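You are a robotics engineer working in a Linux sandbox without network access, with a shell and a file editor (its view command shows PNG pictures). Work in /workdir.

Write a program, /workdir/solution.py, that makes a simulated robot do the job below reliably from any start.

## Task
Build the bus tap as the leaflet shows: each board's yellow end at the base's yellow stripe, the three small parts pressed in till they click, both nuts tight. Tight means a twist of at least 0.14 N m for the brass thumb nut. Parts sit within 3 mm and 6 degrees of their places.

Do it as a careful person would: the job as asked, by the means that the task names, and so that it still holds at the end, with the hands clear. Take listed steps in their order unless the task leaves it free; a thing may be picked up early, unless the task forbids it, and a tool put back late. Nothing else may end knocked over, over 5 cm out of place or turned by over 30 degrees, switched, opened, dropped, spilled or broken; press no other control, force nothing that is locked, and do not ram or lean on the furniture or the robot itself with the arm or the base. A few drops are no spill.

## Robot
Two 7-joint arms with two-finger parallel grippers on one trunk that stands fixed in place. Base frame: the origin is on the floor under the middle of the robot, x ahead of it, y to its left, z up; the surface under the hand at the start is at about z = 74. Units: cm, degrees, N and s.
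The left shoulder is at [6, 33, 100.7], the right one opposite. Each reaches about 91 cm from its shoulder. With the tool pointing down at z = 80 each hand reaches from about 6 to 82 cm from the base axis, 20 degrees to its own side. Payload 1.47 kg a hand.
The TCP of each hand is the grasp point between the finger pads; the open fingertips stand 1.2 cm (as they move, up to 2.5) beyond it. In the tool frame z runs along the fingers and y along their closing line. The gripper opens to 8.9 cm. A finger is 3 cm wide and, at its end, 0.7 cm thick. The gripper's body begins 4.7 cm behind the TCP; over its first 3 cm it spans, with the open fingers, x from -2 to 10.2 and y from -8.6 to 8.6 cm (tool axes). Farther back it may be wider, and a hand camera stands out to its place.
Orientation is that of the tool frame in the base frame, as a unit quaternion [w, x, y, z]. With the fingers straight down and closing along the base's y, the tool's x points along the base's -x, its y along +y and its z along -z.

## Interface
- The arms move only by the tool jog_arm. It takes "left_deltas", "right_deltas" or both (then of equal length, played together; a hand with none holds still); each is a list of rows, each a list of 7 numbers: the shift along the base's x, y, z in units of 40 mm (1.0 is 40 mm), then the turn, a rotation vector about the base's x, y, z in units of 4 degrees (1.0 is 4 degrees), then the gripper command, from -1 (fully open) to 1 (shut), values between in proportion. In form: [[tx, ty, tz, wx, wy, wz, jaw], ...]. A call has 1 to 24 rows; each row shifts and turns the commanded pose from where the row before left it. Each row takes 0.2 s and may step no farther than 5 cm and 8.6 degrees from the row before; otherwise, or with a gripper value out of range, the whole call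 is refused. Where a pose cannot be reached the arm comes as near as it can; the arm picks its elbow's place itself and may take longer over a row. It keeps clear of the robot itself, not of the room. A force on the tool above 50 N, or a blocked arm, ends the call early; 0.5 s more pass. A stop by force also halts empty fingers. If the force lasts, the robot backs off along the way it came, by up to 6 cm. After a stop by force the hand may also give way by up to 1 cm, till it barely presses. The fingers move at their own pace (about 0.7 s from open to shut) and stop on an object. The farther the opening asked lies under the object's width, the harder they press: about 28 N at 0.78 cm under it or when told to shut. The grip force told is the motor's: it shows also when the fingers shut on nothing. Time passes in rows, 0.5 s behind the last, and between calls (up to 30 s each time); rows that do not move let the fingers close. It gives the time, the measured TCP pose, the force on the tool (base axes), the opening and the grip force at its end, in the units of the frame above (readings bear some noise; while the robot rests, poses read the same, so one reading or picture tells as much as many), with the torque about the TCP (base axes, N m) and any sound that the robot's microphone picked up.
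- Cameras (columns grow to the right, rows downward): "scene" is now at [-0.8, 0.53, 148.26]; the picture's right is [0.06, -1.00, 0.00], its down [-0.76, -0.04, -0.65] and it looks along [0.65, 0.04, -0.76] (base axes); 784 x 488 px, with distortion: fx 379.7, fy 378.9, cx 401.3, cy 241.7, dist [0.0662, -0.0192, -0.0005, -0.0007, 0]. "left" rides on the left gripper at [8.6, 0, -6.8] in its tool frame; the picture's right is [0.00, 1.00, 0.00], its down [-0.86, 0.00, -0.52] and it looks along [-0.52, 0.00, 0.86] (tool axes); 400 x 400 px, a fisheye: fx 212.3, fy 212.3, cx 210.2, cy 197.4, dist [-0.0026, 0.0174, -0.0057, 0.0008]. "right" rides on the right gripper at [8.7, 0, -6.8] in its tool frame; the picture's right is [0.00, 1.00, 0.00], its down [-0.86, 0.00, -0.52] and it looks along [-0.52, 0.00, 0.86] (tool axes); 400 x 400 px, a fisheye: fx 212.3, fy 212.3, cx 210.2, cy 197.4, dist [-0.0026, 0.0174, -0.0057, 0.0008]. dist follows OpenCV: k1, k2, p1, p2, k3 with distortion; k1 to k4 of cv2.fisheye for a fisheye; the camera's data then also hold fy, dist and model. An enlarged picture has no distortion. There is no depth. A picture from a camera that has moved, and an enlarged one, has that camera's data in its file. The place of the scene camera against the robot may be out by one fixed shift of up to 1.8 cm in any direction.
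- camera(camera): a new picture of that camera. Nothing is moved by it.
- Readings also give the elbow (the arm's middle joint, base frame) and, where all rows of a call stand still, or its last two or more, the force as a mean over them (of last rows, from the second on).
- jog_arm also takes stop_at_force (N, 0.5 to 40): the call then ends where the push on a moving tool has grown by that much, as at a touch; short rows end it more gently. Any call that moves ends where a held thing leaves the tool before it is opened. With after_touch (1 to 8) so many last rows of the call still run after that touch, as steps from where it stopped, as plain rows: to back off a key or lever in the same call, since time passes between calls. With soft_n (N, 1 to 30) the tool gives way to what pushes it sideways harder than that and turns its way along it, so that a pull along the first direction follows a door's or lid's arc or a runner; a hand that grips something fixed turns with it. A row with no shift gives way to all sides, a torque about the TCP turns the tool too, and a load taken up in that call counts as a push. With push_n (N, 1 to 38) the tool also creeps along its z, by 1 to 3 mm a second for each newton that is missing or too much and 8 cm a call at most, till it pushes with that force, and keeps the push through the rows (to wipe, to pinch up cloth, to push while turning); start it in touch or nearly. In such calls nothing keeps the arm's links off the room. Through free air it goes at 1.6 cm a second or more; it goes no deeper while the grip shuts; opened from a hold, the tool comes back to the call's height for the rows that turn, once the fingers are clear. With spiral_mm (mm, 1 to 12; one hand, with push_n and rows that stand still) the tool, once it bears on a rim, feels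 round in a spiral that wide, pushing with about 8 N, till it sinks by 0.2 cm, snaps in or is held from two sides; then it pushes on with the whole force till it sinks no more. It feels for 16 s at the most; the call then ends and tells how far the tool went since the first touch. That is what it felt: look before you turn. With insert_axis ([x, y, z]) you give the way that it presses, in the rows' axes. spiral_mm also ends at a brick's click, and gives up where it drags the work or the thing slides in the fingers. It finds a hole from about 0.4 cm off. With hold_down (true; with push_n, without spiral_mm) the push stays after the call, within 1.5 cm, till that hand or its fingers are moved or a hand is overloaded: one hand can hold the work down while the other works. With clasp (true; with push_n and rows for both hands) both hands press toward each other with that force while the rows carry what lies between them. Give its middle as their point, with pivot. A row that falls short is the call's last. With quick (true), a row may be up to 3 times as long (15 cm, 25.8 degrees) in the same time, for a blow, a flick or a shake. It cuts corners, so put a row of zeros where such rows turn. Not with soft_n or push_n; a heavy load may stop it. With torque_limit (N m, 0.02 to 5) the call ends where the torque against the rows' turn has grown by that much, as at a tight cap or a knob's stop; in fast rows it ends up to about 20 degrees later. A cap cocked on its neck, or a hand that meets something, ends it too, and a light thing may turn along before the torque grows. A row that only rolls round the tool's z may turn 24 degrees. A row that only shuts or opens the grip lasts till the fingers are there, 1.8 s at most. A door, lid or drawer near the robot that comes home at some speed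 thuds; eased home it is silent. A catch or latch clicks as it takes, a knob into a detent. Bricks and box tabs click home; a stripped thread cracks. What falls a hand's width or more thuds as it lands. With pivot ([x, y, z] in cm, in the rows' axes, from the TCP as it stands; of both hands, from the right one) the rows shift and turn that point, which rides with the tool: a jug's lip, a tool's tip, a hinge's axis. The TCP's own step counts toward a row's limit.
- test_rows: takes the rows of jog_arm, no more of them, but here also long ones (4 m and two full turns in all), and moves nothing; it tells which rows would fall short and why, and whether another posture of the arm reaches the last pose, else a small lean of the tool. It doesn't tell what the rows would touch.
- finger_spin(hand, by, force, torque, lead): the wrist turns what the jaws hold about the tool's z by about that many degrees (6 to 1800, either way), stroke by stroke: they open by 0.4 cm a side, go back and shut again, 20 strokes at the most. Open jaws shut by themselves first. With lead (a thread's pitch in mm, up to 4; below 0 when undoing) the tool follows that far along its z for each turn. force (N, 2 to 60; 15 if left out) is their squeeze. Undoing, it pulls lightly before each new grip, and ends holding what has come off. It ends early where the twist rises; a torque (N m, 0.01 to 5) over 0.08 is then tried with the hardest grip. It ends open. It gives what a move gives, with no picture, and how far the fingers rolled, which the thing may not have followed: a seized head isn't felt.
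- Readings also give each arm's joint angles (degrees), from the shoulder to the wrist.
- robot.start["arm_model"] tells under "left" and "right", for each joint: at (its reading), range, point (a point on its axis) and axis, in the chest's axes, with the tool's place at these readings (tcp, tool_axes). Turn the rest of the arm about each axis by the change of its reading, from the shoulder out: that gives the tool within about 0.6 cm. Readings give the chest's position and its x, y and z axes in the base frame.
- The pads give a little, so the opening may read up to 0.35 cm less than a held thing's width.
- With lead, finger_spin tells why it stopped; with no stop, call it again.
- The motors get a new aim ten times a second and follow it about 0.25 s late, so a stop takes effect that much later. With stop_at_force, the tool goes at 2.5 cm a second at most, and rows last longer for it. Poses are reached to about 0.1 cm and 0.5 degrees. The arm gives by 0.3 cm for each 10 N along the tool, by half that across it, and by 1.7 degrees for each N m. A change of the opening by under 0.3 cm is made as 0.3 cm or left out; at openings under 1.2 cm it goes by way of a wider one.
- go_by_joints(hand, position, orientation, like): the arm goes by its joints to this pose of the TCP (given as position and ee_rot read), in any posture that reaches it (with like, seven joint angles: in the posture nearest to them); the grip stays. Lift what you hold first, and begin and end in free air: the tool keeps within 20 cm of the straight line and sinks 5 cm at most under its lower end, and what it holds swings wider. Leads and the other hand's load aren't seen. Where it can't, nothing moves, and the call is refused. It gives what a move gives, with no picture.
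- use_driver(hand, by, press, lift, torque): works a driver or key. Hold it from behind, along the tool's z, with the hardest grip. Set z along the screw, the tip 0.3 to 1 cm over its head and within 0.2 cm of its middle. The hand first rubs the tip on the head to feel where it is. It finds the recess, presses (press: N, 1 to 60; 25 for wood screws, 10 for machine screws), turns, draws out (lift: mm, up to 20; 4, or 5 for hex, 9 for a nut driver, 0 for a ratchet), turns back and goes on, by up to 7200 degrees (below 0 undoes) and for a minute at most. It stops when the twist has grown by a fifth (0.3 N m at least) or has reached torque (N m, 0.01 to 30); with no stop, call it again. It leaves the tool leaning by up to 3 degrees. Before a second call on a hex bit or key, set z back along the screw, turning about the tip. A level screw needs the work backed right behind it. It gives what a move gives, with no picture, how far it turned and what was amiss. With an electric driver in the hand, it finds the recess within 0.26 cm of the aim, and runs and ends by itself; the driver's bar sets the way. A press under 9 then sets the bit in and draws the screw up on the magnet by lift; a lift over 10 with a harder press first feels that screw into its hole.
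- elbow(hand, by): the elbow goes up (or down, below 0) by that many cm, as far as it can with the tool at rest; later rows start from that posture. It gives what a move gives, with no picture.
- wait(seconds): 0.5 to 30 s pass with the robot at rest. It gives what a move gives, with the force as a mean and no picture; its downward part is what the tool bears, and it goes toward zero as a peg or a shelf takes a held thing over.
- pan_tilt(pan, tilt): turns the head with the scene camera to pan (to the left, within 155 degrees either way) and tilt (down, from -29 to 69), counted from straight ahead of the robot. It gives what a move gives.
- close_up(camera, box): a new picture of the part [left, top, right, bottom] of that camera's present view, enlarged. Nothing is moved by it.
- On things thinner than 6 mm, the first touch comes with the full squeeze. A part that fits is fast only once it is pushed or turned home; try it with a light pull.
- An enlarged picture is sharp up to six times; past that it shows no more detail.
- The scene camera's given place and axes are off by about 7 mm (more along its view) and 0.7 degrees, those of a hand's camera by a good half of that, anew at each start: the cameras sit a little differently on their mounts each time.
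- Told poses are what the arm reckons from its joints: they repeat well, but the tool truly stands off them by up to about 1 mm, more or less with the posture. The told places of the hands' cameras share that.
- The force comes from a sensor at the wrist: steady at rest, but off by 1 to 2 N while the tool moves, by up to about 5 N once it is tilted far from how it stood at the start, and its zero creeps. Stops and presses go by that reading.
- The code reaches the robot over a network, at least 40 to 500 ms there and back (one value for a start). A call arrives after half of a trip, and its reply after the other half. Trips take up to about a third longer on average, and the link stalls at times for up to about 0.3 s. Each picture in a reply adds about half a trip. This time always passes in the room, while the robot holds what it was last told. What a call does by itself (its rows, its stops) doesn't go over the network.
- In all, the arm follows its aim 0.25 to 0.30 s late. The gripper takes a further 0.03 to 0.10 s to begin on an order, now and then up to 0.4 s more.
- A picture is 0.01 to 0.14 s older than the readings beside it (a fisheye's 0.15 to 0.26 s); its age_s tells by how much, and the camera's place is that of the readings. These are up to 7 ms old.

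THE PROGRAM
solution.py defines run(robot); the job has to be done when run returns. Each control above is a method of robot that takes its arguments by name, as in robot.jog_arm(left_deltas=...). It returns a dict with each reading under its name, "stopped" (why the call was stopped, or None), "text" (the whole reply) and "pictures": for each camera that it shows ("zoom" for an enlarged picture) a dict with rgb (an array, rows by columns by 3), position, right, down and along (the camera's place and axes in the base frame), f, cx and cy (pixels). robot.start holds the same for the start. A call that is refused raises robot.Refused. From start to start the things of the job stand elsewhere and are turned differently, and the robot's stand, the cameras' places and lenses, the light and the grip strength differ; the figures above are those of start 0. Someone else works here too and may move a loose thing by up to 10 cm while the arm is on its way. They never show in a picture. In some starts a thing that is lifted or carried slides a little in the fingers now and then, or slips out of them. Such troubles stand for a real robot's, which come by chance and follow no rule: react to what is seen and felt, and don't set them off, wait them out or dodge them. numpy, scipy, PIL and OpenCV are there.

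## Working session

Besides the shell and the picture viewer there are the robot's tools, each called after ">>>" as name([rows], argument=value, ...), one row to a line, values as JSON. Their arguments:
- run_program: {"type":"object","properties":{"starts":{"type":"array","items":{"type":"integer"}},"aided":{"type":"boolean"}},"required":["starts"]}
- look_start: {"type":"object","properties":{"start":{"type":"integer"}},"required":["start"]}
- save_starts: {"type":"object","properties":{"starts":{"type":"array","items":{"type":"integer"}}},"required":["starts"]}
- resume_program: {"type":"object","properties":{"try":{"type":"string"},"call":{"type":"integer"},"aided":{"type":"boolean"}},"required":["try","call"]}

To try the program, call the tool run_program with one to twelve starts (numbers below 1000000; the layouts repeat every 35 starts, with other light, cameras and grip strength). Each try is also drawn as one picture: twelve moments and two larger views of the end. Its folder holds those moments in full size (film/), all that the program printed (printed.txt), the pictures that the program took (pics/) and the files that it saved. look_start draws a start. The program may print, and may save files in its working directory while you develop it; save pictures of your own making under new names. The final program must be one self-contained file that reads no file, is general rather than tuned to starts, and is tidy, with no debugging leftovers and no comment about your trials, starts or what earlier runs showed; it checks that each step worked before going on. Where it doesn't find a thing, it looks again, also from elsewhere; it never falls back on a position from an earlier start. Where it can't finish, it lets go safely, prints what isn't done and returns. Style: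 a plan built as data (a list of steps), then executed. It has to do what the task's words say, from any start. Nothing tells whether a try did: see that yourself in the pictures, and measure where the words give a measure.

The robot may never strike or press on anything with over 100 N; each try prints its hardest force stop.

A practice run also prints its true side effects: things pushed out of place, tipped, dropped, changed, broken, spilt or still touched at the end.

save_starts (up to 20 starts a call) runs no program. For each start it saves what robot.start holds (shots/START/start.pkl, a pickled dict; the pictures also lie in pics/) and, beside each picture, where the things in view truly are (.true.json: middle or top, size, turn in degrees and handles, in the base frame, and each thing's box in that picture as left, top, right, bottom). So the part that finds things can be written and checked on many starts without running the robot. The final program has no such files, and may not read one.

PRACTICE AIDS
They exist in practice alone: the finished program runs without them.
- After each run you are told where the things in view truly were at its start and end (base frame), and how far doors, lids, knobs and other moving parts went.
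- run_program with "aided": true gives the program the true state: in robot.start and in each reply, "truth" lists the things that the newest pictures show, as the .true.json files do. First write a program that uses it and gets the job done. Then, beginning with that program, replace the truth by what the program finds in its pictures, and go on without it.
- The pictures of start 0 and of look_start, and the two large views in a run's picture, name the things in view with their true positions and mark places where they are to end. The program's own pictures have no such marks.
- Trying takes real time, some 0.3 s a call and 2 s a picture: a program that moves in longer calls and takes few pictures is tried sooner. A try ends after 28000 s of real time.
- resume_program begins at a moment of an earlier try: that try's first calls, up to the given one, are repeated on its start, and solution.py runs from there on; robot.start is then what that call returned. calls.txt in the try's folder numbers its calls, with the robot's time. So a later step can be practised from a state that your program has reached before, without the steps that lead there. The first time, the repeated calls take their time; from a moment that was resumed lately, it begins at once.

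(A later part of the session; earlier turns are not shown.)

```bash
            return np.r_[misses.ravel() / 0.003, step / np.repeat([0.012, 1.2], 3)]

        self.correction = nudge(optimize.least_squares(errors, np.zeros(6), loss="soft_l1", x_scale="jac").x)


def leaflets(view, table):
    """Which pixels show the big white sheets that stand at the back."""
    saturation, value, scale = view.hsv[..., 1], view.hsv[..., 2], view.scale([65, 0, table])
    pale = saturation < 0.2
    white = pale & (value > 0.78 * np.percentile(value[pale], 90))
    white = cv2.morphologyEx(white.astype(np.uint8), cv2.MORPH_CLOSE, disc(2))
    white = ndimage.binary_fill_holes(np.pad(white, ((1, 0), (1, 1)), constant_values=1))[1:, 1:-1]
    wide = np.ones((int(4 * scale), int(7 * scale)), np.uint8)
    sheets, _ = ndimage.label(cv2.morphologyEx(white.astype(np.uint8), cv2.MORPH_OPEN, wide))
    return np.isin(sheets, sheets[0][sheets[0] > 0])


def candidates(kind, view, table, barred):
    """Poses at which the kind may lie, outside the barred pixels; the likeliest come first."""
    tint, clutter = view.tint(kind.colour).copy(), view.clutter()
    scale = view.scale(view.on_level(view.size / 2, table))
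    if kind.colour == "white":
        tint -= cv2.morphologyEx(tint, cv2.MORPH_OPEN, disc(1.6 * scale))
    tint = cv2.GaussianBlur(tint * ~barred, (0, 0), 0.5 * scale)
    peaks = np.argwhere((tint == cv2.dilate(tint, disc(1.5 * scale))) & (tint > 0.08))
    places = view.on_level(peaks[np.argsort(-tint[tuple(peaks.T)]), ::-1], table + 1.2)
    places = places[((places[:, :2] > WORK_AREA[0] - 4) & (places[:, :2] < WORK_AREA[2] + 4)).all(1)]
    anchor = kind.shape.spots[kind.shape.colours == kind.colour, :3].mean(0)
    resting, found = kind.resting(table, 15 if kind.size > 4 else 30), []
    for place in places[:45]:
        poses = [shift(*(place - apply(pose, anchor))[:2]) @ pose for pose in resting]
        score, pose = search(kind.shape, poses, [view], 1.0 + 0.15 * kind.size)[0]
        own, near, far = (view.silhouette(kind.shape, pose, margin) for margin in (0, 0.5, 1.2))
        alone = (clutter & own).sum() / max(own.sum(), 1) - (clutter & far & ~near).sum() / max((far & ~near).sum(), 1)
        found.append((score + alone / max(kind.size, 3), pose))
    kept = []
    for _, pose in sorted(found, key=lambda result: -result[0]):
        if all(gap(pose, other)[0] > 0.4 * kind.size for other in kept):
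            kept.append(pose)
    return kept


class Space:
    """What is in the hands' way, as height maps made from a picture of the whole work area."""

    def __init__(self, view, table, work=None, wanted=None):
        """The work is the assembly's shape; wanted are the pixels of the part that is to be taken."""
        self.table, self.cruise = table, table + 10.5
        clutter, sheets, scale = view.clutter(), leaflets(view, table), view.scale([65, 0, table])
        behind = np.cumsum(np.cumsum(from_above(view, sheets, table), 0) > 0, 0) * CELL
        leaning = np.minimum(2.0 * behind + (behind > 0), LEAFLET_HEIGHT).astype(np.float32)
        leaning = np.maximum(leaning, cv2.dilate(leaning * (leaning > 6), np.ones((1, 9), np.uint8)))
        teal = cv2.morphologyEx((view.tint("teal") > 0.5).astype(np.uint8), cv2.MORPH_OPEN, disc(0.4 * scale))
        batteries = hull(view, clutter & (cv2.dilate(teal, disc(2.2 * scale)) > 0), table) > 3
        self.fixed = table + np.maximum(leaning, np.float32(BATTERY_HEIGHT) * batteries)
        self.solid = self.fixed.copy()
        if work is not None:
            clutter &= ~view.silhouette(work, np.eye(4), 0)
            near = np.linalg.norm(GRID - work.corners.mean(0)[:2], axis=2) < 10
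            self.solid[near] = np.maximum(self.solid[near], work.tops(GRID[near]))
        self.loose = hull(view, clutter & ~sheets & (True if wanted is None else ~wanted), table)
        self.maps = {at_work: (cv2.dilate(heights, disc(1)), cv2.dilate(heights, disc(3)) + 0.5)
                     for at_work, heights in ((True, self.fixed), (False, self.solid))}
        taken = (self.loose > 0) | (self.solid > table)
        self.room = cv2.distanceTransform((~taken).astype(np.uint8), cv2.DIST_L2, 5) * CELL

    def blocks(self, pose, width, at_work=False):
        """Whether the gripper would hit the table, a leaflet, a battery or (unless at work) the assembly."""
        points, bulky = gripper_points(round(width, 1))
        points, (close, wide) = apply(pose, points), self.maps[at_work]
        return (points[:, 2] < np.where(bulky, under(wide, points), under(close, points) - 0.1)).any()

    def effort(self, hand, pose, width, at_work=False):
        """How awkward and how risky a pose is for a hand; infinite where it won't do."""
        if self.blocks(pose, width, at_work):
            return np.inf
        angles = hand.posture_at(pose)
        if angles is None:
            return np.inf
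        skin = hand.arm.skin(angles)
        lifted, miss = hand.arm.follow(angles, [shift(z=np.clip(self.cruise + 4 - pose[2, 3], 0, 9)) @ pose])
        if miss > 0.15 or (skin[:, 2] < under(self.maps[False][1], skin)).any():
            return np.inf
        points = apply(pose, gripper_points(round(width, 1))[0])
        height, loose = points[:, 2] - self.table, under(self.loose, points)
        risk = 0.06 * (height < np.minimum(loose, LOW_CLUTTER)).sum() + 0.01 * (height < loose).sum()
        return max(hand.arm.strain(angles), hand.arm.strain(lifted)) + risk

    def lifted(self, hand, pose):
        """The pose, raised till gripper and load pass over the assembly and the batteries."""
        points = gripper_points(hand.width)[0]
        if hand.load:
            points = np.vstack([points, apply(hand.load.pose, hand.load.kind.shape.corners)])
        return shift(z=max(0, self.cruise - apply(pose, points)[:, 2].min())) @ pose

    def travel(self, hand, goal):
        """Rise, cross over, and come down to the goal, as far as the height of free air."""
        ends = [self.lifted(hand, pose) for pose in (hand.pose, goal)]
        tilt = max(angle_between(pose[:3, 2], -Z) for pose in ends)
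        if tilt > 27 or any(self.blocks(pose, hand.width) for pose in hand.ways(ends)[::2]):
            upright = [turned_in_place(swing(pose[:3, 2], -Z), pose) for pose in ends]
            ends[1:1] = [self.lifted(hand, shift(min(0, 58 - pose[0, 3])) @ pose) for pose in upright]
        hand.go(*ends)

    def viewpoint(self, hands, point, distance, slant, unlike=None):
        """The best hand and pose to look at a point from this distance, at about that slant."""
        options = []
        for hand, yaw, pitch in itertools.product(hands, range(0, 360, 30), (-30, -10, 12, 35)):
            pose = hand.facing(point, distance, turn(Z, yaw) @ DOWN @ turn(Y, pitch))
            sight = apply(pose, hand.lens[:3, 3]) - point
            cost = (abs(angle_between(sight, Z) - slant) / 15 + gap(hand.pose, pose)[1] / 400
                    + abs(point[1] - 33 * hand.sign) / 40 + (0 if hand.away else 0.2))
            if unlike is not None:
                cost += 3 * ramp(angle_between(sight, unlike.eye - point), 40, 15)
            options.append((cost, hand, self.lifted(hand, pose)))
        return cheapest(options, lambda hand, pose: self.effort(hand, pose, hand.width))


def cheapest(options, more):
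    """Of options (cost, ...), the best once more(...) is added to its cost; None if none will do."""
    best = None
    for cost, *option in sorted(options, key=lambda option: option[0]):
        if best and cost >= best[0]:
            break
        cost += more(*option)
        if cost < (best[0] if best else np.inf):
            best = (cost, *option)
    return best


E
cat > src/g_grips.py <<'E'
# ---------------------------------------------------------------- grips

TIP_CLEARANCE = 0.15


@dataclass
class Grip:
    """The tool's pose in a part's frame, the part's width there, and how wide the fingers open for it."""
    pose: np.ndarray
    width: float
    opening: float
    cost: float


def grips(kind, holds, ups, tilts):
    """Grips, tilted about their closing axes, that keep the pads off the table with each of the axes up."""
    found = []
    for (axis, low, high), tilt, side in itertools.product(holds, tilts, (1, -1)):
        along = apply(turn(axis, tilt), -ups[0])
        across = np.cross(side * axis, along)
        if any(abs(axis @ up) > 0.5 or along @ up > -0.4 for up in ups):
            continue
        centre, extent = (np.array(high) + low) / 2, np.array(high) - low
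        tips = []
        for offset in np.linspace(-0.9, 0.9, 7):
            tip = centre + offset * across
            room = [0.4 + (tip @ up + kind.height(up) - kind.ledge - TIP_CLEARANCE - 0.4 - 1.1 * abs(across @ up))
                    / -(along @ up) for up in ups]
            depth = min(abs(along) @ extent / 2 - 0.2, *room)
            tips.append((min(depth, 0.5) - 0.25 * abs(offset), depth, tip))
        quality, depth, tip = max(tips, key=lambda option: option[0])
        width = extent @ axis
        for (back, play) in itertools.product((0, 0.3, 0.6), (1.2, 0.7)):
            if depth - back > -0.15:
                place = tip + (depth - back - fingertip(width)) * along
                found.append(Grip(frame(np.column_stack([across, side * axis, along]), place), width, width + play,
                                  0.5 - quality + 2 * back + (1.2 - play) + (abs(tilt) / 40 if len(ups) == 1 else 0)))
    return found


def ways_round(kind, pose, up):
    """The poses that are the same as this one and keep that axis up."""
    return [pose @ twin for twin in kind.twins if np.allclose(apply(twin, up), up)]


@dataclass
class Transfer:
    """A hand takes a part, lying at start, with a grip and brings it to the end."""
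    cost: float
    hand: Hand
    grip: Grip
    start: np.ndarray
    end: np.ndarray
    final: bool = False


class Planner:
    """Chooses how a part gets to its place: at once, or by way of a free spot, where it may be turned over."""

    def __init__(self, space, hands, kind, failed):
        self.space, self.hands, self.kind, self.failed = space, hands, kind, failed
        self.fitting = grips(kind, kind.holds[:1], [Z], [0])

    def effort(self, hand, grip, pose, at_work=False):
        tool = pose @ grip.pose
        tried = sum(gap(tool, other)[0] < 1.5 and angle_between(abs(tool[:3, 1]), abs(other[:3, 1])) < 20
                    for other in self.failed)
        if self.space.blocks(tool @ shift(z=-5), grip.opening, at_work):
            return np.inf
        return self.space.effort(hand, tool, grip.opening, at_work) + 4 * tried + abs(tool[1, 3] - 33 * hand.sign) / 60

    def transfer(self, choices, starts, ends, final=False):
        """The best transfer with one of these grips from one of the starts to one of the ends (cost, pose)."""
        best_ends = {}

        def rest(hand, grip, start):
            cost = self.effort(hand, grip, start)
            key = hand.side, id(grip)
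            if cost < np.inf and key not in best_ends:
                best_ends[key] = cheapest(ends, lambda end: self.effort(hand, grip, end, final))
            return cost + best_ends[key][0] if best_ends.get(key) else np.inf

        options = [(grip.cost, hand, grip, start) for grip in choices for hand in self.hands for start in starts]
        best = cheapest(options, rest)
        return best and Transfer(*best, best_ends[best[1].side, id(best[2])][1], final)

    def spots(self, count):
        """The roomiest places on the near side of the table, and how much their room falls short."""
        places = np.array(list(itertools.product(range(36, 54, 3), range(-39, 40, 3))), float)
        costs = 2 * ramp(under(self.space.room, places), 13, 3) + abs(abs(places[:, 1]) - 20) / 60
        chosen = []
        for index in np.argsort(costs):
            if len(chosen) < count and all(np.linalg.norm(places[index] - other) > 10 for _, other in chosen):
                chosen.append((costs[index], places[index]))
        return chosen

    def staged(self, up, spots, next_grips):
        """The poses, with that axis up at the spots, from which one of the next grips can take the part."""
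        ends = []
        for cost, place in spots:
            for yaw in range(0, 360, 45):
                pose = shift(*place, self.space.table + self.kind.height(up)) @ turn(Z, yaw) @ swing(up, Z)
                best = cheapest([(grip.cost, hand, grip) for grip in next_grips[::6] for hand in self.hands],
                                lambda hand, grip: self.effort(hand, grip, pose))
                if best:
                    ends.append((cost + best[0], pose))
        return ends

    def turning(self, up):
        """For a part with that axis up: the next axis to have up, and the grips that bring it there."""
        if up[2] > 0.5:
            return Z, self.fitting
        next_up = Z if up[2] > -0.5 else Y
        return next_up, grips(self.kind, self.kind.holds, [up, next_up], (-60, -55, -35, -30, 30, 35, 55, 60))

    def plan(self, pose, goals):
        """The next transfer of a part that lies at the pose and has to end at one of the goals."""
        pose, up = self.kind.tidied(pose)
        starts, (next_up, choices) = ways_round(self.kind, pose, up), self.turning(up)
        onward = None
        if up[2] > 0.5:
            onward = self.transfer(choices, starts, [(0, goal) for goal in goals], final=True)
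        elif under(self.space.room, pose[:3, 3]) > 5 and pose[0, 3] < 56:
            spots = [(0, pose[:2, 3]), *self.spots(2)]
            onward = self.transfer(choices, starts, self.staged(next_up, spots, self.turning(next_up)[1]))
        if onward and onward.cost < 5:
            return onward
        carrying = grips(self.kind, self.kind.holds, [up], (0, -15, 15, -30, 30, -45, 45))
        aside = self.transfer(carrying, starts, self.staged(up, self.spots(3), choices))
        if not aside and not onward:
            raise Trouble(f"no hand can take the {self.kind.name} where it lies")
        return onward if not aside or (onward and onward.cost < aside.cost + 1) else aside


E
cat > src/h_job.py <<'E'
# ---------------------------------------------------------------- the job

TABLE = 74.0
CONVINCING = 0.55                 # the least merit of a part that counts as found
CALIBRATION_VIEWS = ((30, -25, 0), (110, 28, 0), (200, 0, 22), (290, 10, -22))      # yaw, pitch, roll
SNAP_FORCE, NUT_TORQUE, NUT_PITCH = 24, 0.19, 0.8
ATTEMPTS = 6


@dataclass
class Step:
    """One part of the leaflet: where it goes on the base, how it is fixed, and what it plugs into."""
    kind: Kind
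    place: tuple
    fix: object
    board: Kind = None


class Builder:
    """Finds, fetches and fits the parts, and keeps what is known of the assembly."""

    def __init__(self, robot):
        self.hands = [Hand(robot, side) for side in ("left", "right")]
        self.head = Head(robot)
        self.table, self.base, self.fitted = TABLE, None, []
        self.overview = self.space = None
        self.failed = []

    # ---- looking about

    def assembly(self, without=None):
        """The base with what is fitted to it, in its own frame."""
        parts = [(BASE, np.eye(4)), *self.fitted]
        return functools.reduce(Shape.__add__, (kind.shape.moved(pose) for kind, pose in parts if kind is not without),
                                Shape())

    def map_space(self, wanted=None):
        self.overview.correction = self.head.correction
        work = None if self.base is None else self.assembly().moved(self.base)
        self.space = Space(self.overview, self.table, work, wanted)

    def park(self, hand):
        if self.space and hand.away:
            self.space.travel(hand, hand.home)
        hand.go_home()

    def move(self, hand, goal):
        """Bring a hand to or over the goal, with the other one out of its way."""
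        for other in self.hands:
            if other is not hand and other.away:
                self.park(other)
        self.space.travel(hand, goal)

    def survey(self):
        for hand in self.hands:
            self.park(hand)
        self.overview = self.head.look(WORK_AREA, self.table)
        self.map_space()

    def view_of(self, point, radius, slant, hands=None, unlike=None):
        """A hand looks at a point; returns the hand and the view."""
        best = self.space.viewpoint(hands or self.hands, point, max(20, 2.6 * radius), slant, unlike)
        if not best:
            raise Trouble("no hand can get a view of the part")
        _, hand, pose = best
        self.move(hand, pose)
        return hand, hand.look(point, radius)

    def inspect(self, kind, place, spread=1.5):
        """Measure the kind near a place from two sides; returns its pose and the views, or None."""
        radius = 0.55 * kind.size + spread + 0.8
        hand, first = self.view_of(place, radius, 12)
        score, pose = recognise(kind, [first], place, self.table, spread)
        if score < CONVINCING - 0.12:
            return None
        _, second = self.view_of(pose[:3, 3], radius - spread / 2, 35, [hand], first)
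        score, pose = recognise(kind, [first, second], pose[:3, 3], self.table, 1.2)
        return (pose, [first, second]) if score > CONVINCING else None

    def likely_places(self, kind):
        """Where the overview may show the kind: first the places that a closer look bears out."""
        barred = leaflets(self.overview, self.table)
        if self.base is not None:
            barred |= self.overview.silhouette(self.assembly(), self.base, -0.3)
        doubtful = []
        for rough in candidates(kind, self.overview, self.table, barred)[:12]:
            close = self.head.look(ring(*rough[:2, 3], 11, 4), rough[2, 3])
            score, pose = recognise(kind, [close], rough[:3, 3], self.table, 1.2)
            if score > CONVINCING:
                yield pose
            else:
                doubtful.append((score, pose))
        yield from (pose for _, pose in sorted(doubtful, key=lambda result: -result[0])[:3])

    def locate(self, kind):
        """Find a loose part of this kind; returns its pose and the views of it."""
        for rough in self.likely_places(kind):
            found = self.inspect(kind, rough[:3, 3])
            if found:
                pose = found[0]
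                wanted = self.overview.silhouette(kind.shape, rough, 0.4)
                if abs(pose[2, 3] - rough[2, 3]) < 0.4:
                    self.head.learn(self.overview, rough[:3, 3], pose[:3, 3])
                self.overview.correction = self.head.correction
                self.map_space(wanted | self.overview.silhouette(kind.shape, pose, 0.4))
                return found
        raise Trouble(f"the {kind.name} was not found")

    def find_base(self):
        """Find the base, and learn from it how the cameras sit and how high the table is."""
        self.survey()
        for rough in candidates(BASE, self.overview, self.table, leaflets(self.overview, self.table))[:2]:
            pose = rough
            for hand in sorted(self.hands, key=lambda hand: -hand.sign * rough[1, 3]):
                pose = pose if pose is None else self.calibrate(hand, pose)
            if pose is not None:
                self.base, self.table = pose, pose[2, 3] - PLATE - 0.1
                self.head.learn(self.overview, rough[:3, 3], pose[:3, 3])
                return
        raise Trouble("the base was not found")

    def calibrate(self, hand, pose):
        """Look at the base from several sides; corrects the hand's camera and returns the base's pose."""
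        views, poses = [], []
        for yaw, pitch, roll in CALIBRATION_VIEWS:
            middle = apply(pose, [0, 0, 2])
            attitudes = [turn(Z, hand.sign * (yaw + more)) @ DOWN @ turn(Y, share * pitch) @ turn(X, share * roll)
                         for share in (1, -1, 0) for more in (0, -30, 30)]
            best = cheapest([(rank / 3, hand.facing(middle, 25, attitude)) for rank, attitude in enumerate(attitudes)],
                            lambda tool: self.space.effort(hand, self.space.lifted(hand, tool), hand.width))
            if not best:
                continue
            self.move(hand, best[1])
            view = hand.look(middle, 10 if views else 12)
            guesses = [pose @ turn(Z, angle) for angle in range(-12, 13, 3)]
            seen = search(BASE.shape, guesses, [view], 1.5 if views else 4)[0][1]
            for reach in (0.6, 0.25):
                seen = fit(BASE.shape, seen, [view], leeway(seen, (2, 2, 2), (5, 5, 10)), reach)
            if merit(BASE, seen, [view]) > CONVINCING:
                views, poses, pose = [*views, view], [*poses, seen], seen
        if len(views) < 3:
            return None
        hand.correction, pose = camera_correction(views, poses)
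        return pose

    def check_base(self):
        """Make sure from the overview that the base is where it was, else measure it anew."""
        work = Kind("base", self.assembly(), "yellow")
        guesses = [self.base @ turn(Z, angle) for angle in (0, -6, 6)]
        score, seen = search(work.shape, guesses, [self.overview], 2.0)[0]
        if score > 0.5 and gap(seen, self.base)[0] < 0.8 and gap(seen, self.base)[1] < 3:
            return
        for rough in candidates(work, self.overview, self.table, leaflets(self.overview, self.table))[:3]:
            self.base = rough
            self.map_space()
            found = self.inspect(work, rough[:3, 3])
            if found:
                self.base = found[0]
                return self.map_space()
        raise Trouble("the base was not found")

    # ---- handling

    def pick(self, transfer, kind, views):
        """Take the part, after a last look at it."""
        hand, grip = transfer.hand, transfer.grip
        hand.open(grip.opening)
        before = transfer.start @ grip.pose @ shift(z=-5)
        self.move(hand, before)
        if hand.feel(before, step=1.0):
            raise Trouble(f"the hand met something over the {kind.name}")
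        view = hand.look(transfer.start[:3, 3], 0.55 * kind.size + 1.2)
        pose = fit(kind.shape, transfer.start, [view], leeway(transfer.start, (0.2, 0.2, 0.02), (0.3, 0.3, 2)), 0.25)
        if merit(kind, pose, [view]) < CONVINCING - 0.1:
            raise Trouble(f"the {kind.name} is no longer where it was")
        if kind.round:
            pose = frame(transfer.start[:3, :3], pose[:3, 3])
        tool = pose @ grip.pose
        hand.go(tool @ shift(z=-2.5))
        if hand.feel(tool):
            hand.go(hand.pose @ shift(z=-0.15))
        else:
            hand.settle(tool, 0.06)
        self.failed.append(tool)
        if gap(hand.pose, tool)[0] > 0.4:
            hand.go(hand.pose @ shift(z=-3))
            raise Trouble(f"the fingers met something beside the {kind.name}")
        hand.shut()
        if abs(hand.width - grip.width) > 0.35:
            hand.open(grip.opening)
            hand.go(hand.pose @ shift(z=-3))
            raise Trouble(f"the fingers did not close on the {kind.name}")
        self.failed.pop()
        place = apply(inverse(hand.pose), (pose @ grip.pose)[:3, 3]) * [1, 0, 1]
        hand.load = Load(kind, shift(*place) @ inverse(grip.pose), grip.width)
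        hand.jog(way(hand.pose, shift(z=2.5) @ hand.pose, step=0.7))

    def measure_load(self, hand, view):
        """See how the part sits between the pads."""
        load, tool = hand.load, hand.pose
        shape, pose = load.kind.shape, tool @ load.pose
        seen = fit(shape, pose, [view], leeway(pose, (0.05, 0.03, 0.05), (0.5, 1.5, 0.7), tool[:3, :3]), 0.15)
        if support(shape, seen, [view])[0] < 0.7:
            slips = [tool @ shift(x, 0, z) @ turned_in_place(turn(Y, angle), load.pose, fingertip(load.width) * Z)
                     for x in (-0.3, 0, 0.3) for z in (-0.3, 0, 0.3, 0.6) for angle in (-12, 0, 12)]
            slips.sort(key=lambda slip: -support(shape, slip, [view], slack=5)[0])
            seen = max([seen] + [fit(shape, slip, [view], leeway(slip, (0.3, 0.03, 0.3), (0.5, 10, 1), tool[:3, :3]), 0.25)
                                 for slip in slips[:6]], key=lambda option: support(shape, option, [view])[0])
        if support(shape, seen, [view])[0] < 0.4:
            raise Trouble(f"the {load.kind.name} does not sit in the fingers as it should")
        if load.kind.round:
            seen = turned_in_place(swing(pose[:3, 2], seen[:3, 2]), frame(pose[:3, :3], seen[:3, 3]))
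        load.pose = inverse(tool) @ seen

    def release(self, hand, back):
        """Open the fingers a little, and draw them back along the tool."""
        hand.open(hand.width + 0.8)
        hand.jog(way(hand.pose, hand.pose @ shift(z=-back), step=0.8), 1)

    def put_down(self, hand, end):
        """Set the held part down so that it rests at the end pose."""
        self.move(hand, end @ inverse(hand.load.pose))
        if hand.load.kind.size > 0:
            self.measure_load(hand, hand.look(apply(hand.pose, hand.load.pose[:3, 3]), 0.55 * hand.load.kind.size + 1))
        tool = end @ inverse(hand.load.pose)
        if not hand.feel(shift(z=0.5) @ tool):
            hand.feel(shift(z=-0.3) @ tool, force=2.5, step=0.08)
        self.release(hand, 4)

    def fetch(self, kind, goals):
        """Get a part into a hand with the grip that fits it; returns the hand and the goal that suits it."""
        pose, views = self.locate(kind)
        for _ in range(5):
            transfer = Planner(self.space, self.hands, kind, self.failed).plan(pose, goals)
            self.pick(transfer, kind, views)
            if transfer.final:
                return transfer.hand, transfer.end
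            self.put_down(transfer.hand, transfer.end)
            found = self.inspect(kind, transfer.end[:3, 3])
            if not found:
                break
            pose, views = found
        raise Trouble(f"the {kind.name} did not come to rest as it should")

    # ---- fitting

    def track(self, hand, view, board, reach):
        """Measure the base, and the board that takes a plug; returns the frame in which places count."""
        if hand.load:
            view = view.past(hand.load.kind.shape.moved(hand.pose @ hand.load.pose))
        open_view = view.past(self.assembly(without=BASE).moved(self.base))
        base = fit(BASE.shape, self.base, [open_view], leeway(self.base, (reach, reach, 0.04), (0.15, 0.15, 2)), reach)
        if support(BASE.shape, base, [open_view])[0] < 0.4:
            raise Trouble("the base is no longer where it was")
        self.base = base
        if board is None:
            return base
        nominal = next(pose for kind, pose in self.fitted if kind is board)
        open_view = view.past(self.assembly(without=board).moved(base))
        belief = leeway(base @ nominal, (0.08, 0.08, 0.03), (0.2, 0.2, 1))
        return fit(board.shape, base @ nominal, [open_view], belief, 0.2) @ inverse(nominal)

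    def line_up(self, hand, step, slot, lift):
        """Hold the part just over its place, by what the hand's camera shows; returns the seated tool pose."""
        work, height = self.base, 2.5 + max(0, TALL_POST - lift - slot[2, 3])
        self.move(hand, work @ shift(z=lift + height) @ slot @ inverse(hand.load.pose))
        self.track(hand, hand.look(apply(self.base, [0, 0, 3]), 9.5), None, 0.6)
        for _ in range(4):
            over = work @ shift(z=lift) @ slot @ inverse(hand.load.pose)
            if hand.feel(over):
                raise Trouble(f"the {step.kind.name} met something over its place")
            view = hand.look(apply(hand.pose, hand.load.pose[:3, 3]), 0.5 * step.kind.size + 3.5)
            self.measure_load(hand, view)
            work = self.track(hand, view, step.board, 0.25)
            over = work @ shift(z=lift) @ slot @ inverse(hand.load.pose)
            distance, angle = gap(hand.pose, over)
            if distance < 0.25 and angle < 2:
                break
        hand.settle(over)
        return work @ slot @ inverse(hand.load.pose)

    def short_of(self, hand, seated):
        """How far the tool stands over its seated pose."""
        return (hand.pose[:3, 3] - seated[:3, 3]) @ self.base[:3, 2]

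    def slide_on(self, hand, step, slot):
        """Lower a board or a spacer down the posts."""
        lift = TALL_POST + 0.4 + step.kind.height(Z) - slot[2, 3]
        for _ in range(3):
            seated = self.line_up(hand, step, slot, lift)
            hand.press(5, int(4 * lift) + 4, -self.base[:3, 2])
            if self.short_of(hand, seated) < 0.2:
                hand.press(1, 2, -self.base[:3, 2])
                return self.release(hand, 3)
            hand.jog(way(hand.pose, shift(*(lift - self.short_of(hand, seated)) * self.base[:3, 2]) @ hand.pose, step=0.5))
        raise Trouble(f"the {step.kind.name} does not go down the posts")

    def click_in(self, hand, step, slot):
        """Press a plug into its socket till it clicks."""
        for _ in range(3):
            seated = self.line_up(hand, step, slot, 1.1)
            hand.press(5, 6, -self.base[:3, 2])
            heard = hand.press(SNAP_FORCE, 12, -self.base[:3, 2])
            hand.press(1, 10, -self.base[:3, 2])
            if heard or self.short_of(hand, seated) < 0.15:
                return self.release(hand, 3)
            hand.jog(way(hand.pose, shift(z=1.0) @ hand.pose, step=0.4))
        raise Trouble(f"the {step.kind.name} does not click in")

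    def screw_on(self, hand, step, slot):
        """Set a nut on its post, run it down and tighten it."""
        lift = TALL_POST + 0.3 + step.kind.height(Z) - slot[2, 3]
        for _ in range(3):
            seated = self.line_up(hand, step, slot, lift)
            hand.press(4, 10, -self.base[:3, 2])
            if self.short_of(hand, seated) < 0.7:
                break
            hand.jog(way(hand.pose, shift(z=0.6) @ hand.pose, step=0.3))
        else:
            raise Trouble("the nut does not go onto its post")
        hand.press(1, 3, -self.base[:3, 2])
        for _ in range(6):
            if hand.spin(1080, 15, 0.07):
                break
        else:
            raise Trouble("the nut does not come to a stop")
        hand.go(frame(hand.pose[:3, :3], seated[:3, 3]))
        for _ in range(3):
            if hand.spin(60, 60, NUT_TORQUE):
                return hand.go(hand.pose @ shift(z=-3))
        raise Trouble("the nut does not get tight")

    def is_seated(self, hand, step, slot):
        """Look whether the part sits where it belongs; if so, it counts as fitted."""
        self.move(hand, shift(z=3) @ hand.pose)
        view = hand.look(apply(self.base, [0, 0, slot[2, 3]]), 9)
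        self.fitted.append((step.kind, slot))
        try:
            work = self.track(hand, view, step.board, 0.6)
        finally:
            self.fitted.pop()
        view = hand.look(apply(work, slot[:3, 3]), 0.55 * step.kind.size + 2).past(self.assembly().moved(self.base))
        options = [fit(step.kind.shape, pose, [view], leeway(pose, (0.08, 0.08, 0.3), (3, 3, 2)), 0.25)
                   for pose in (work @ shift(z=rise) @ slot for rise in (0, 0.3, 0.6))]
        pose = max(options, key=lambda option: merit(step.kind, option, [view]))
        error = inverse(work @ slot) @ pose
        return (merit(step.kind, pose, [view]) > CONVINCING - 0.1 and np.linalg.norm(error[:3, 3]) < 0.22
                and angle_between(error[:3, 2], Z) < 4)

    def recover(self):
        """After trouble: put down what is held, where there is room."""
        for hand in self.hands:
            if hand.load:
                load = hand.load
                planner = Planner(self.space, [hand], load.kind, [])
                grip = Grip(inverse(load.pose), load.width, load.width + 0.8, 0)
                up = max(load.kind.rests, key=lambda axis: (hand.pose @ load.pose)[2, :3] @ axis)
                best = cheapest(planner.staged(up, planner.spots(3), planner.turning(up)[1]),
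                                lambda end: planner.effort(hand, grip, end))
                self.put_down(hand, best[1])

    def carry_out(self, step):
        slot = shift(*step.place)
        self.survey()
        self.check_base()
        hand, goal = self.fetch(step.kind, ways_round(step.kind, self.base @ slot, Z))
        slot = frame(np.rint((inverse(self.base) @ goal)[:3, :3] * 1e4) / 1e4, step.place)
        step.fix(self, hand, step, slot)
        if not self.is_seated(hand, step, slot):
            raise Trouble(f"the {step.kind.name} is not seated")
        self.fitted.append((step.kind, slot))


LEVELS = STANDOFF + np.arange(3) * (BOARD + SPACER)        # the undersides of the three boards
PLUG, BETWEEN, NUT_MIDDLE = SOCKET_TOP + 0.3, BOARD + SPACER / 2, BOARD + 0.7

PLAN = [
    Step(BLACK, (0, 0, LEVELS[0]), Builder.slide_on),
    Step(BLUE, (-1.79, 0, LEVELS[0] + PLUG), Builder.click_in, BLACK),
    Step(RED, (1.62, 0, LEVELS[0] + PLUG), Builder.click_in, BLACK),
    Step(BAR, (-POST_X, 0, LEVELS[0] + BETWEEN), Builder.slide_on),
    Step(BAR, (POST_X, 0, LEVELS[0] + BETWEEN), Builder.slide_on),
    Step(GREEN, (0, 0, LEVELS[1]), Builder.slide_on),
    Step(PURPLE, (1.49, 0, LEVELS[1] + PLUG), Builder.click_in, GREEN),
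    Step(BAR, (-POST_X, 0, LEVELS[1] + BETWEEN), Builder.slide_on),
    Step(BAR, (POST_X, 0, LEVELS[1] + BETWEEN), Builder.slide_on),
    Step(BROWN, (0, 0, LEVELS[2]), Builder.slide_on),
    Step(NUT, (POST_X, POST_Y, LEVELS[2] + NUT_MIDDLE), Builder.screw_on),
    Step(NUT, (-POST_X, -POST_Y, LEVELS[2] + NUT_MIDDLE), Builder.screw_on),
]


def persevere(builder, action):
    """Try an action till it works; returns whether it did."""
    for _ in range(ATTEMPTS):
        try:
            action()
            return True
        except Trouble as trouble:
            print(f"Trouble: {trouble}.")
            try:
                builder.recover()
            except Trouble as more:
                print(f"Trouble: {more}.")
    return False


def run(robot):
    builder = Builder(robot)
    done = 0
    if persevere(builder, builder.find_base):
        while done < len(PLAN) and persevere(builder, lambda: builder.carry_out(PLAN[done])):
            done += 1
    for hand in builder.hands:
        builder.park(hand)
    missing = ", ".join(step.kind.name for step in PLAN[done:])
    print(f"Not done: {missing}." if missing else "The bus tap is built.")
E
python3 - <<'E'
s=open('/workdir/src/e_hand.py').read()
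s=s.replace('''    def press(self, force, rows, **options):
        """Push along the tool with a force, giving way to the sides; returns what was heard."""
        self.jog([], rows, push_n=force, soft_n=2, **options)
        return self.reply.get("heard") or ""
''','''    def press(self, force, rows, direction):
        """Push with a force for so many rows, giving way to the sides; returns what was heard."""
        self.jog([], min(rows, 24), push_n=force, soft_n=2, insert_axis=direction.tolist())
        return self.reply.get("heard") or ""

    def spin(self, degrees, squeeze, torque):
        """Screw on what is between the pads; returns whether the twist rose."""
        self.load = None
        stopped = self.order("finger_spin", hand=self.side, by=degrees, force=squeeze, torque=torque, lead=NUT_PITCH)
        self.opening = self.width
        return "twist" in (stopped or "")
''')
s=s.replace('''    def posture_at(''','''    @property
    def away(self):
        return gap(self.pose, self.home)[0] > 2

    def facing(self, point, distance, attitude):
        """The tool's pose, in this attitude, from which its camera sees the point past the fingers."""
        return shift(*point) @ attitude @ shift(*-(self.lens[:3, 3] + distance * unit([-0.4, 0, 0.917])))

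    def posture_at(''')
s=s.replace('''        self.go(self.home, still=0)
''','''        if self.away:
            self.go(self.home, still=0)
''')
open('/workdir/src/e_hand.py','w').write(s)
s=open('/workdir/src/d_vision.py').read()
s=s.replace('''        outline = cv2.convexHull(np.rint(self.project(apply(pose, shape.corners))).astype(np.int32))
        cv2.fillConvexPoly(mask, outline, 1)
        cv2.polylines(mask, [outline], True, 1, max(1, int(2 * margin * self.scale(pose[:3, 3]))))
''','''        corners = apply(pose, shape.corners)
        outline = cv2.convexHull(np.rint(self.project(corners)).astype(np.int32))
        cv2.fillConvexPoly(mask, outline, 1)
        cv2.polylines(mask, [outline], True, int(margin >= 0), max(1, int(2 * abs(margin) * self.scale(corners[0]))))
''').replace('grown by the margin (cm)."""\n        mask','grown (or shrunk) by the margin in cm."""\n        mask')
open('/workdir/src/d_vision.py','w').write(s)
E
cat > dev/trace.py <<'E'


# ======== dev trace (not part of the final program)
import pickle, time, traceback, sys
from PIL import Image
np.set_printoptions(precision=2, suppress=True, linewidth=200)
_L = open('log.txt', 'w'); _T0 = time.time(); _S = dict(n=0, calls=0, clock=0, truth=[], rec=[], builder=None)
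def _say(*a): print(f"[{_S['calls']} t{_S['clock']:.0f} r{time.time()-_T0:.0f}]", *a, file=_L, flush=True)
def _p(p): return f"{p[:3,3]}/{Rotation.from_matrix(p[:3,:3]).as_euler('ZYX',degrees=True).round(1)}" if p is not None else 'None'
def _tp(p):
    s=swing(p[:3,2],-Z); q=s@p
    return f"{p[:3,3]} yaw{np.degrees(np.arctan2(-q[1,0],-q[0,0])):.0f} tilt{angle_between(p[:3,2],-Z):.0f}"
def _true(kind, pose):
    key = {'base':'tap base','black board':'black int','green board':'green dri','brown board':'brown','blue module':'blue trans','red module':'red iso','purple plug':'purple','spacer':'spacer bar','nut':'thumb nut'}[kind.name]
    c = apply(pose, (kind.shape.corners.min(0)+kind.shape.corners.max(0))/2)
    ts = sorted((t for t in _S['truth'] if key in t['name']), key=lambda t: np.linalg.norm(c-t['centre']))
    return f"  TRUE d{np.array(ts[0]['centre'])-c} yaw{ts[0]['yaw']} tilt{ts[0]['tilt']}" if ts else ''
class _Robot:
    def __init__(s, r): s._r = r; s.start = r.start; s.Refused = r.Refused
    def __getattr__(s, name):
        def call(**k):
            r = getattr(s._r, name)(**k); _S['calls'] += 1; _S['clock'] = r.get('clock', _S['clock'])
            if 'truth' in r and r.get('pictures'): _S['truth'] = r['truth']
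            h = 'left' if 'left_deltas' in k or k.get('hand') == 'left' else 'right'
            if name in ('jog_arm', 'finger_spin', 'go_by_joints') and (r['stopped'] or r.get('heard') or 'push_n' in k or name != 'jog_arm' or 'stop_at_force' in k):
                _say('    ', name, h, {a: b for a, b in k.items() if 'deltas' not in a and a not in ('insert_axis','soft_n','hand','position','orientation','like','lead')}, r[h+'_position'], 'F', r[h+'_contact_force'], 'T', r[h+'_wrist_torque'], 'w', r[h+'_width'], (r['stopped'] or '')[:90], r.get('heard') or '', r.get('fingers rolled', ''))
            return r
        return call
def _wrap(owner, name, after=None, before=None):
    f = owner[name] if isinstance(owner, dict) else getattr(owner, name)
    def g(*a, **k):
        m = before(*a, **k) if before else None
        try: r = f(*a, **k)
        except Trouble as t:
            _say('!!', name, t); raise
        if after: after(r, m, *a, **k)
        return r
    if isinstance(owner, dict): owner[name] = g
    else: setattr(owner, name, g)
    return g
def _tag(view, m, *a, **k):
    _S['n'] += 1; view.id = _S['calls']
def _keep(what, kind, pose, views, **more):
    _S['rec'].append(dict(what=what, kind=kind.name, pose=pose, call=_S['calls'], truth=_S['truth'], views=[dict(id=v.id, focal=v.focal, centre=v.centre, told=v.told, correction=v.correction, planes=None if v.screen is None else v.screen.planes, white=_S['builder'].head.white if v.size[0] > 400 else None) for v in views], **more))
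    pickle.dump(_S['rec'], open('rec.pkl', 'wb'))
_wrap(Hand, 'look', _tag); _wrap(Head, 'look', _tag)
def _rec(r, m, kind, views, *a):
    _say('  recognise', kind.name, [v.id for v in views], 'scene' if views[0].size[0] > 400 else '', f'{r[0]:.2f}', np.array(support(kind.shape, r[1], views)), f'{lettering(kind, r[1], views):.2f}' if kind.colour in LETTERING else '', _p(r[1]), _true(kind, r[1])); _keep('recognise', kind, r[1], views, place=a[0], table=a[1], spread=a[2])
_wrap(globals(), 'recognise', _rec)
def _cc(r, m, views, poses):
    s = as_step(r[0]); _say('  calibration', np.degrees(s[:3]), s[3:], _p(r[1]), _true(BASE, r[1]))
    for v, p in zip(views, poses):
        e = as_step(inverse(r[1]) @ v.told @ r[0] @ inverse(v.pose) @ p); _say('     ', v.id, np.degrees(e[:3]), e[3:], np.array(support(BASE.shape, p, [v]))); _keep('calibrate', BASE, p, [v])
_wrap(globals(), 'camera_correction', _cc)
_wrap(Planner, 'plan', lambda t, m, *a: _say('  plan', t.hand.side, 'FINAL' if t.final else 'stage', f'cost {t.cost:.2f} w{t.grip.width:.1f} o{t.grip.opening:.1f} gc{t.grip.cost:.2f}', _tp(t.start @ t.grip.pose), '->', _tp(t.end @ t.grip.pose), f'{time.time()-m:.1f}s'), lambda *a: time.time())
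_wrap(Builder, 'carry_out', None, lambda b, step: (_S.update(builder=b), _say('=====', step.kind.name, np.array(step.place))))
_wrap(Builder, 'find_base', lambda r, m, b: _say('table', round(b.table, 2)), lambda b: _S.update(builder=b))
_wrap(Builder, 'pick', lambda r, m, b, t, kind, *a: _say('  picked', t.hand.read('width'), 'offset', as_step(t.hand.load.pose @ t.grip.pose)[3:], t.hand.read('joint angles').round()))
def _ml(r, old, b, hand, view, *a):
    e = as_step(inverse(old) @ hand.load.pose); k = hand.load.kind; p = hand.pose @ hand.load.pose
    _say('  load', view.id, 'moved', hand.load.pose[:3, 3] - old[:3, 3], np.degrees(old[:3,:3] @ e[:3]).round(1), np.array(support(k.shape, p, [view])), _true(k, p)); _keep('load', k, p, [view], tool=hand.pose, old=old, width=hand.load.width)
_wrap(Builder, 'measure_load', _ml, lambda b, hand, view, *a: hand.load.pose.copy())
def _tr(r, old, b, hand, view, board, *a):
    e = as_step(inverse(old) @ b.base); f = as_step(inverse(b.base) @ r)
    v = view.past(b.assembly(without=BASE).moved(b.base))
    if hand.load: v = v.past(hand.load.kind.shape.moved(hand.pose @ hand.load.pose))
    _say('  track', view.id, 'base moved', e[3:], np.degrees(e[:3]), np.array(support(BASE.shape, b.base, [v])), *(('board', f[3:], np.degrees(f[:3])) if board else ()), _true(BASE, b.base)); _keep('track', BASE, b.base, [v])
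_wrap(Builder, 'track', _tr, lambda b, *a: b.base.copy())
def _lu(r, m, b, hand, step, slot, lift):
    e = inverse(b.base) @ hand.pose @ inverse(r) @ b.base; _S['seated'] = r
    _say('  lined up: off', apply(inverse(frame(b.base[:3,:3])), hand.pose[:3,3] - r[:3,3]) - [0,0,lift], np.degrees(as_step(e)[:3]), hand.read('joint angles').round())
_wrap(Builder, 'line_up', _lu)
_wrap(Hand, 'press', lambda r, m, hand, *a: 'seated' in _S and _say('      off', apply(inverse(frame(_S['builder'].base[:3,:3])), hand.pose[:3,3] - _S['seated'][:3,3]), np.degrees(as_step(_S['seated'] @ inverse(hand.pose))[:3]).round(1)))
_wrap(Builder, 'is_seated', lambda r, m, *a: _say('  seated', r))
_merit = merit
def merit(kind, pose, views):
    r = _merit(kind, pose, views); who = sys._getframe(1).f_code.co_name
    if who in ('pick', 'is_seated', 'calibrate', 'seating'):
        b = _S['builder']; _say('   merit', who, views[0].id, f'{r:.2f}', np.array(support(kind.shape, pose, views)), _p(inverse(b.base) @ pose if 'seat' in who else pose), _true(kind, pose)); _keep(who, kind, pose, views)
    return r
_run = run
def run(robot):
    if LIMIT: del PLAN[LIMIT:]
    try: _run(_Robot(robot))
    except Exception: _say(traceback.format_exc()); raise
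    _say('end'); print('calls', _S['calls'], 'clock', _S['clock'], 'real', round(time.time()-_T0))
E
cat > dev/make.sh <<'E'
#!/bin/bash
# usage: make.sh [limit]   (dev build with trace) ; make.sh final
cd /workdir
if [ "$1" = final ]; then cat src/[a-z]_*.py > solution.py; else (cat src/[a-z]_*.py dev/trace.py; echo "LIMIT = ${1:-0}"; echo "ATTEMPTS = ${2:-6}") > solution.py; fi
python3 -c "import ast;ast.parse(open('solution.py').read())" && wc -l solution.py
E
chmod +x dev/make.sh; dev/make.sh 3 2; python3 -c "
import time;t=time.time()
exec(open('/workdir/solution.py').read().split('# ======== dev')[0]);print(time.time()-t)
import pickle
class R: pass
R.start=pickle.load(open('/workdir/shots/1/start.pkl','rb'))
np.set_printoptions(precision=2,suppress=True)
for s in('left','right'):
    h=Hand(R,s); print(h.posture,h.lens[:3,3]); t=time.time()
    for x in (40,60,75,80,85):
        for tilt in (0,30):
            a=h.posture_at(shift(x,20*h.sign,77)@turn(Y,-tilt)@DOWN); print(x,tilt,a,a is not None and h.arm.strain(a))
    print(time.time()-t)
for k in (BLACK,GREEN,PURPLE,BAR,NUT,BLUE):
    for g in grips(k,k.holds[:1],[Z],[0])[:6:2]: print(k.name,g.pose[:3,3],g.pose[2,3]-fingertip(g.width),g.cost)
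for g in grips(PURPLE,PURPLE.holds,[Y,Z],(-60,-55,-35,-30,30,35,55,60)): print(g.pose[:3,0],g.pose[:3,2],apply(g.pose,[0,0,fingertip(2)]),g.cost)
"
```

```text
1825 solution.py
0.6308436393737793
[  30.07  -46.31  -40.63  132.18  -28.14   86.72 -148.86] [ 8.64 -0.05 -6.88]
40 0 [  72.27    6.73  -49.39  150.75   12.     25.33 -167.83] inf
40 30 [  19.76    3.64   -3.    152.95 -123.84    9.81  -41.08] 1.0992659602641601
60 0 [ 51.66  41.52 -43.1  105.88  37.63  47.9  169.29] inf
60 30 [  36.36   28.92  -22.88  132.76  -10.52   -8.61 -150.36] 1.147335457672797
75 0 [ 26.99  67.6  -35.67  51.83  35.22  69.2  177.6 ] inf
75 30 [ 31.56  48.95 -20.95  95.53  30.2   10.21 172.91] inf
80 0 None False
80 30 [ 32.9   59.37 -28.53  78.83  39.48  20.21 169.19] inf
85 0 None False
85 30 [ 27.24  70.33 -30.72  57.7   36.66  29.76 175.14] inf
0.01946544647216797
[  30.01  -46.37  -40.62  132.21  -28.16   86.75 -148.84] [ 8.6  -0.01 -6.74]
40 0 [  72.31    6.66  -49.48  150.82   11.92   25.31 -167.75] inf
40 30 [  19.62    3.6    -2.88  153.02 -123.86    9.83  -41.02] 1.1011751686097289
60 0 [ 51.67  41.51 -43.15 105.96  37.67  47.88 169.26] inf
60 30 [  36.34   28.89  -22.94  132.82  -10.76   -8.64 -150.12] 1.1405447166648859
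75 0 [ 26.99  67.53 -35.69  51.99  35.24  69.13 177.56] inf
75 30 [ 31.48  48.89 -20.89  95.62  30.16  10.15 172.93] inf
80 0 None False
80 30 [ 32.85  59.31 -28.5   78.94  39.5   20.15 169.16] inf
85 0 None False
85 30 [ 27.23  70.27 -30.72  57.84  36.72  29.7  175.08] inf
0.015170812606811523
black board [-0.06  0.    2.85] 0.3599999999999999 0.2900000000000001
black board [-0.06  0.    3.15] 0.6599999999999997 0.8900000000000001
black board [-0.06  0.    2.85] 0.3599999999999999 0.2900000000000001
green board [1.49 0.   2.85] 0.3599999999999999 0.2900000000000001
green board [1.49 0.   3.15] 0.6599999999999997 0.8900000000000001
green board [1.49 0.   2.85] 0.3599999999999999 0.2900000000000001
purple plug [0.   0.   2.39] -0.10000000000000009 0.050000000000000044
purple plug [0.   0.   2.69] 0.20000000000000018 0.65
purple plug [0.   0.   2.99] 0.5 1.25
spacer [0.   0.   1.94] -0.2999999999999998 0.0
spacer [0.   0.   2.24] 0.0 0.6
spacer [0.   0.   2.54] 0.30000000000000027 1.2
nut [0. 0. 2.] -0.5 1.1102230246251565e-16
nut [0.  0.  2.3] -0.20000000000000018 0.6000000000000001
nut [0.  0.  2.6] 0.10000000000000009 1.2000000000000002
blue module [0.  0.  2.4] -0.10000000000000009 0.050000000000000044
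blue module [0.  0.  2.7] 0.20000000000000018 0.65
blue module [0. 0. 3.] 0.5 1.25
[ 0.    0.5  -0.87] [ 0.   -0.87 -0.5 ] [0.   0.13 0.42] 0.6473280551917513
[ 0.    0.5  -0.87] [ 0.   -0.87 -0.5 ] [0.   0.13 0.42] 1.1473280551917513
[ 0.   -0.5   0.87] [ 0.   -0.87 -0.5 ] [0.   0.13 0.42] 0.6473280551917513
[ 0.   -0.5   0.87] [ 0.   -0.87 -0.5 ] [0.   0.13 0.42] 1.1473280551917513
[ 0.    0.82 -0.57] [ 0.   -0.57 -0.82] [ 0.    0.76 -0.13] 0.7634447004753924
[ 0.    0.82 -0.57] [ 0.   -0.57 -0.82] [ 0.    0.76 -0.13] 1.2634447004753924
[ 0.   -0.82  0.57] [ 0.   -0.57 -0.82] [ 0.    0.76 -0.13] 0.7634447004753924
[ 0.   -0.82  0.57] [ 0.   -0.57 -0.82] [ 0.    0.76 -0.13] 1.2634447004753924
[ 0.    0.87 -0.5 ] [ 0.   -0.5  -0.87] [ 0.    0.7  -0.23] 0.5697965141364016
[ 0.    0.87 -0.5 ] [ 0.   -0.5  -0.87] [ 0.    0.7  -0.23] 1.0697965141364016
[ 0.    0.87 -0.5 ] [ 0.   -0.5  -0.87] [0.   0.85 0.03] 1.1697965141364017
[ 0.    0.87 -0.5 ] [ 0.   -0.5  -0.87] [0.   0.85 0.03] 1.6697965141364017
[ 0.   -0.87  0.5 ] [ 0.   -0.5  -0.87] [ 0.    0.7  -0.23] 0.5697965141364016
[ 0.   -0.87  0.5 ] [ 0.   -0.5  -0.87] [ 0.    0.7  -0.23] 1.0697965141364016
[ 0.   -0.87  0.5 ] [ 0.   -0.5  -0.87] [0.   0.85 0.03] 1.1697965141364017
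[ 0.   -0.87  0.5 ] [ 0.   -0.5  -0.87] [0.   0.85 0.03] 1.6697965141364017
```

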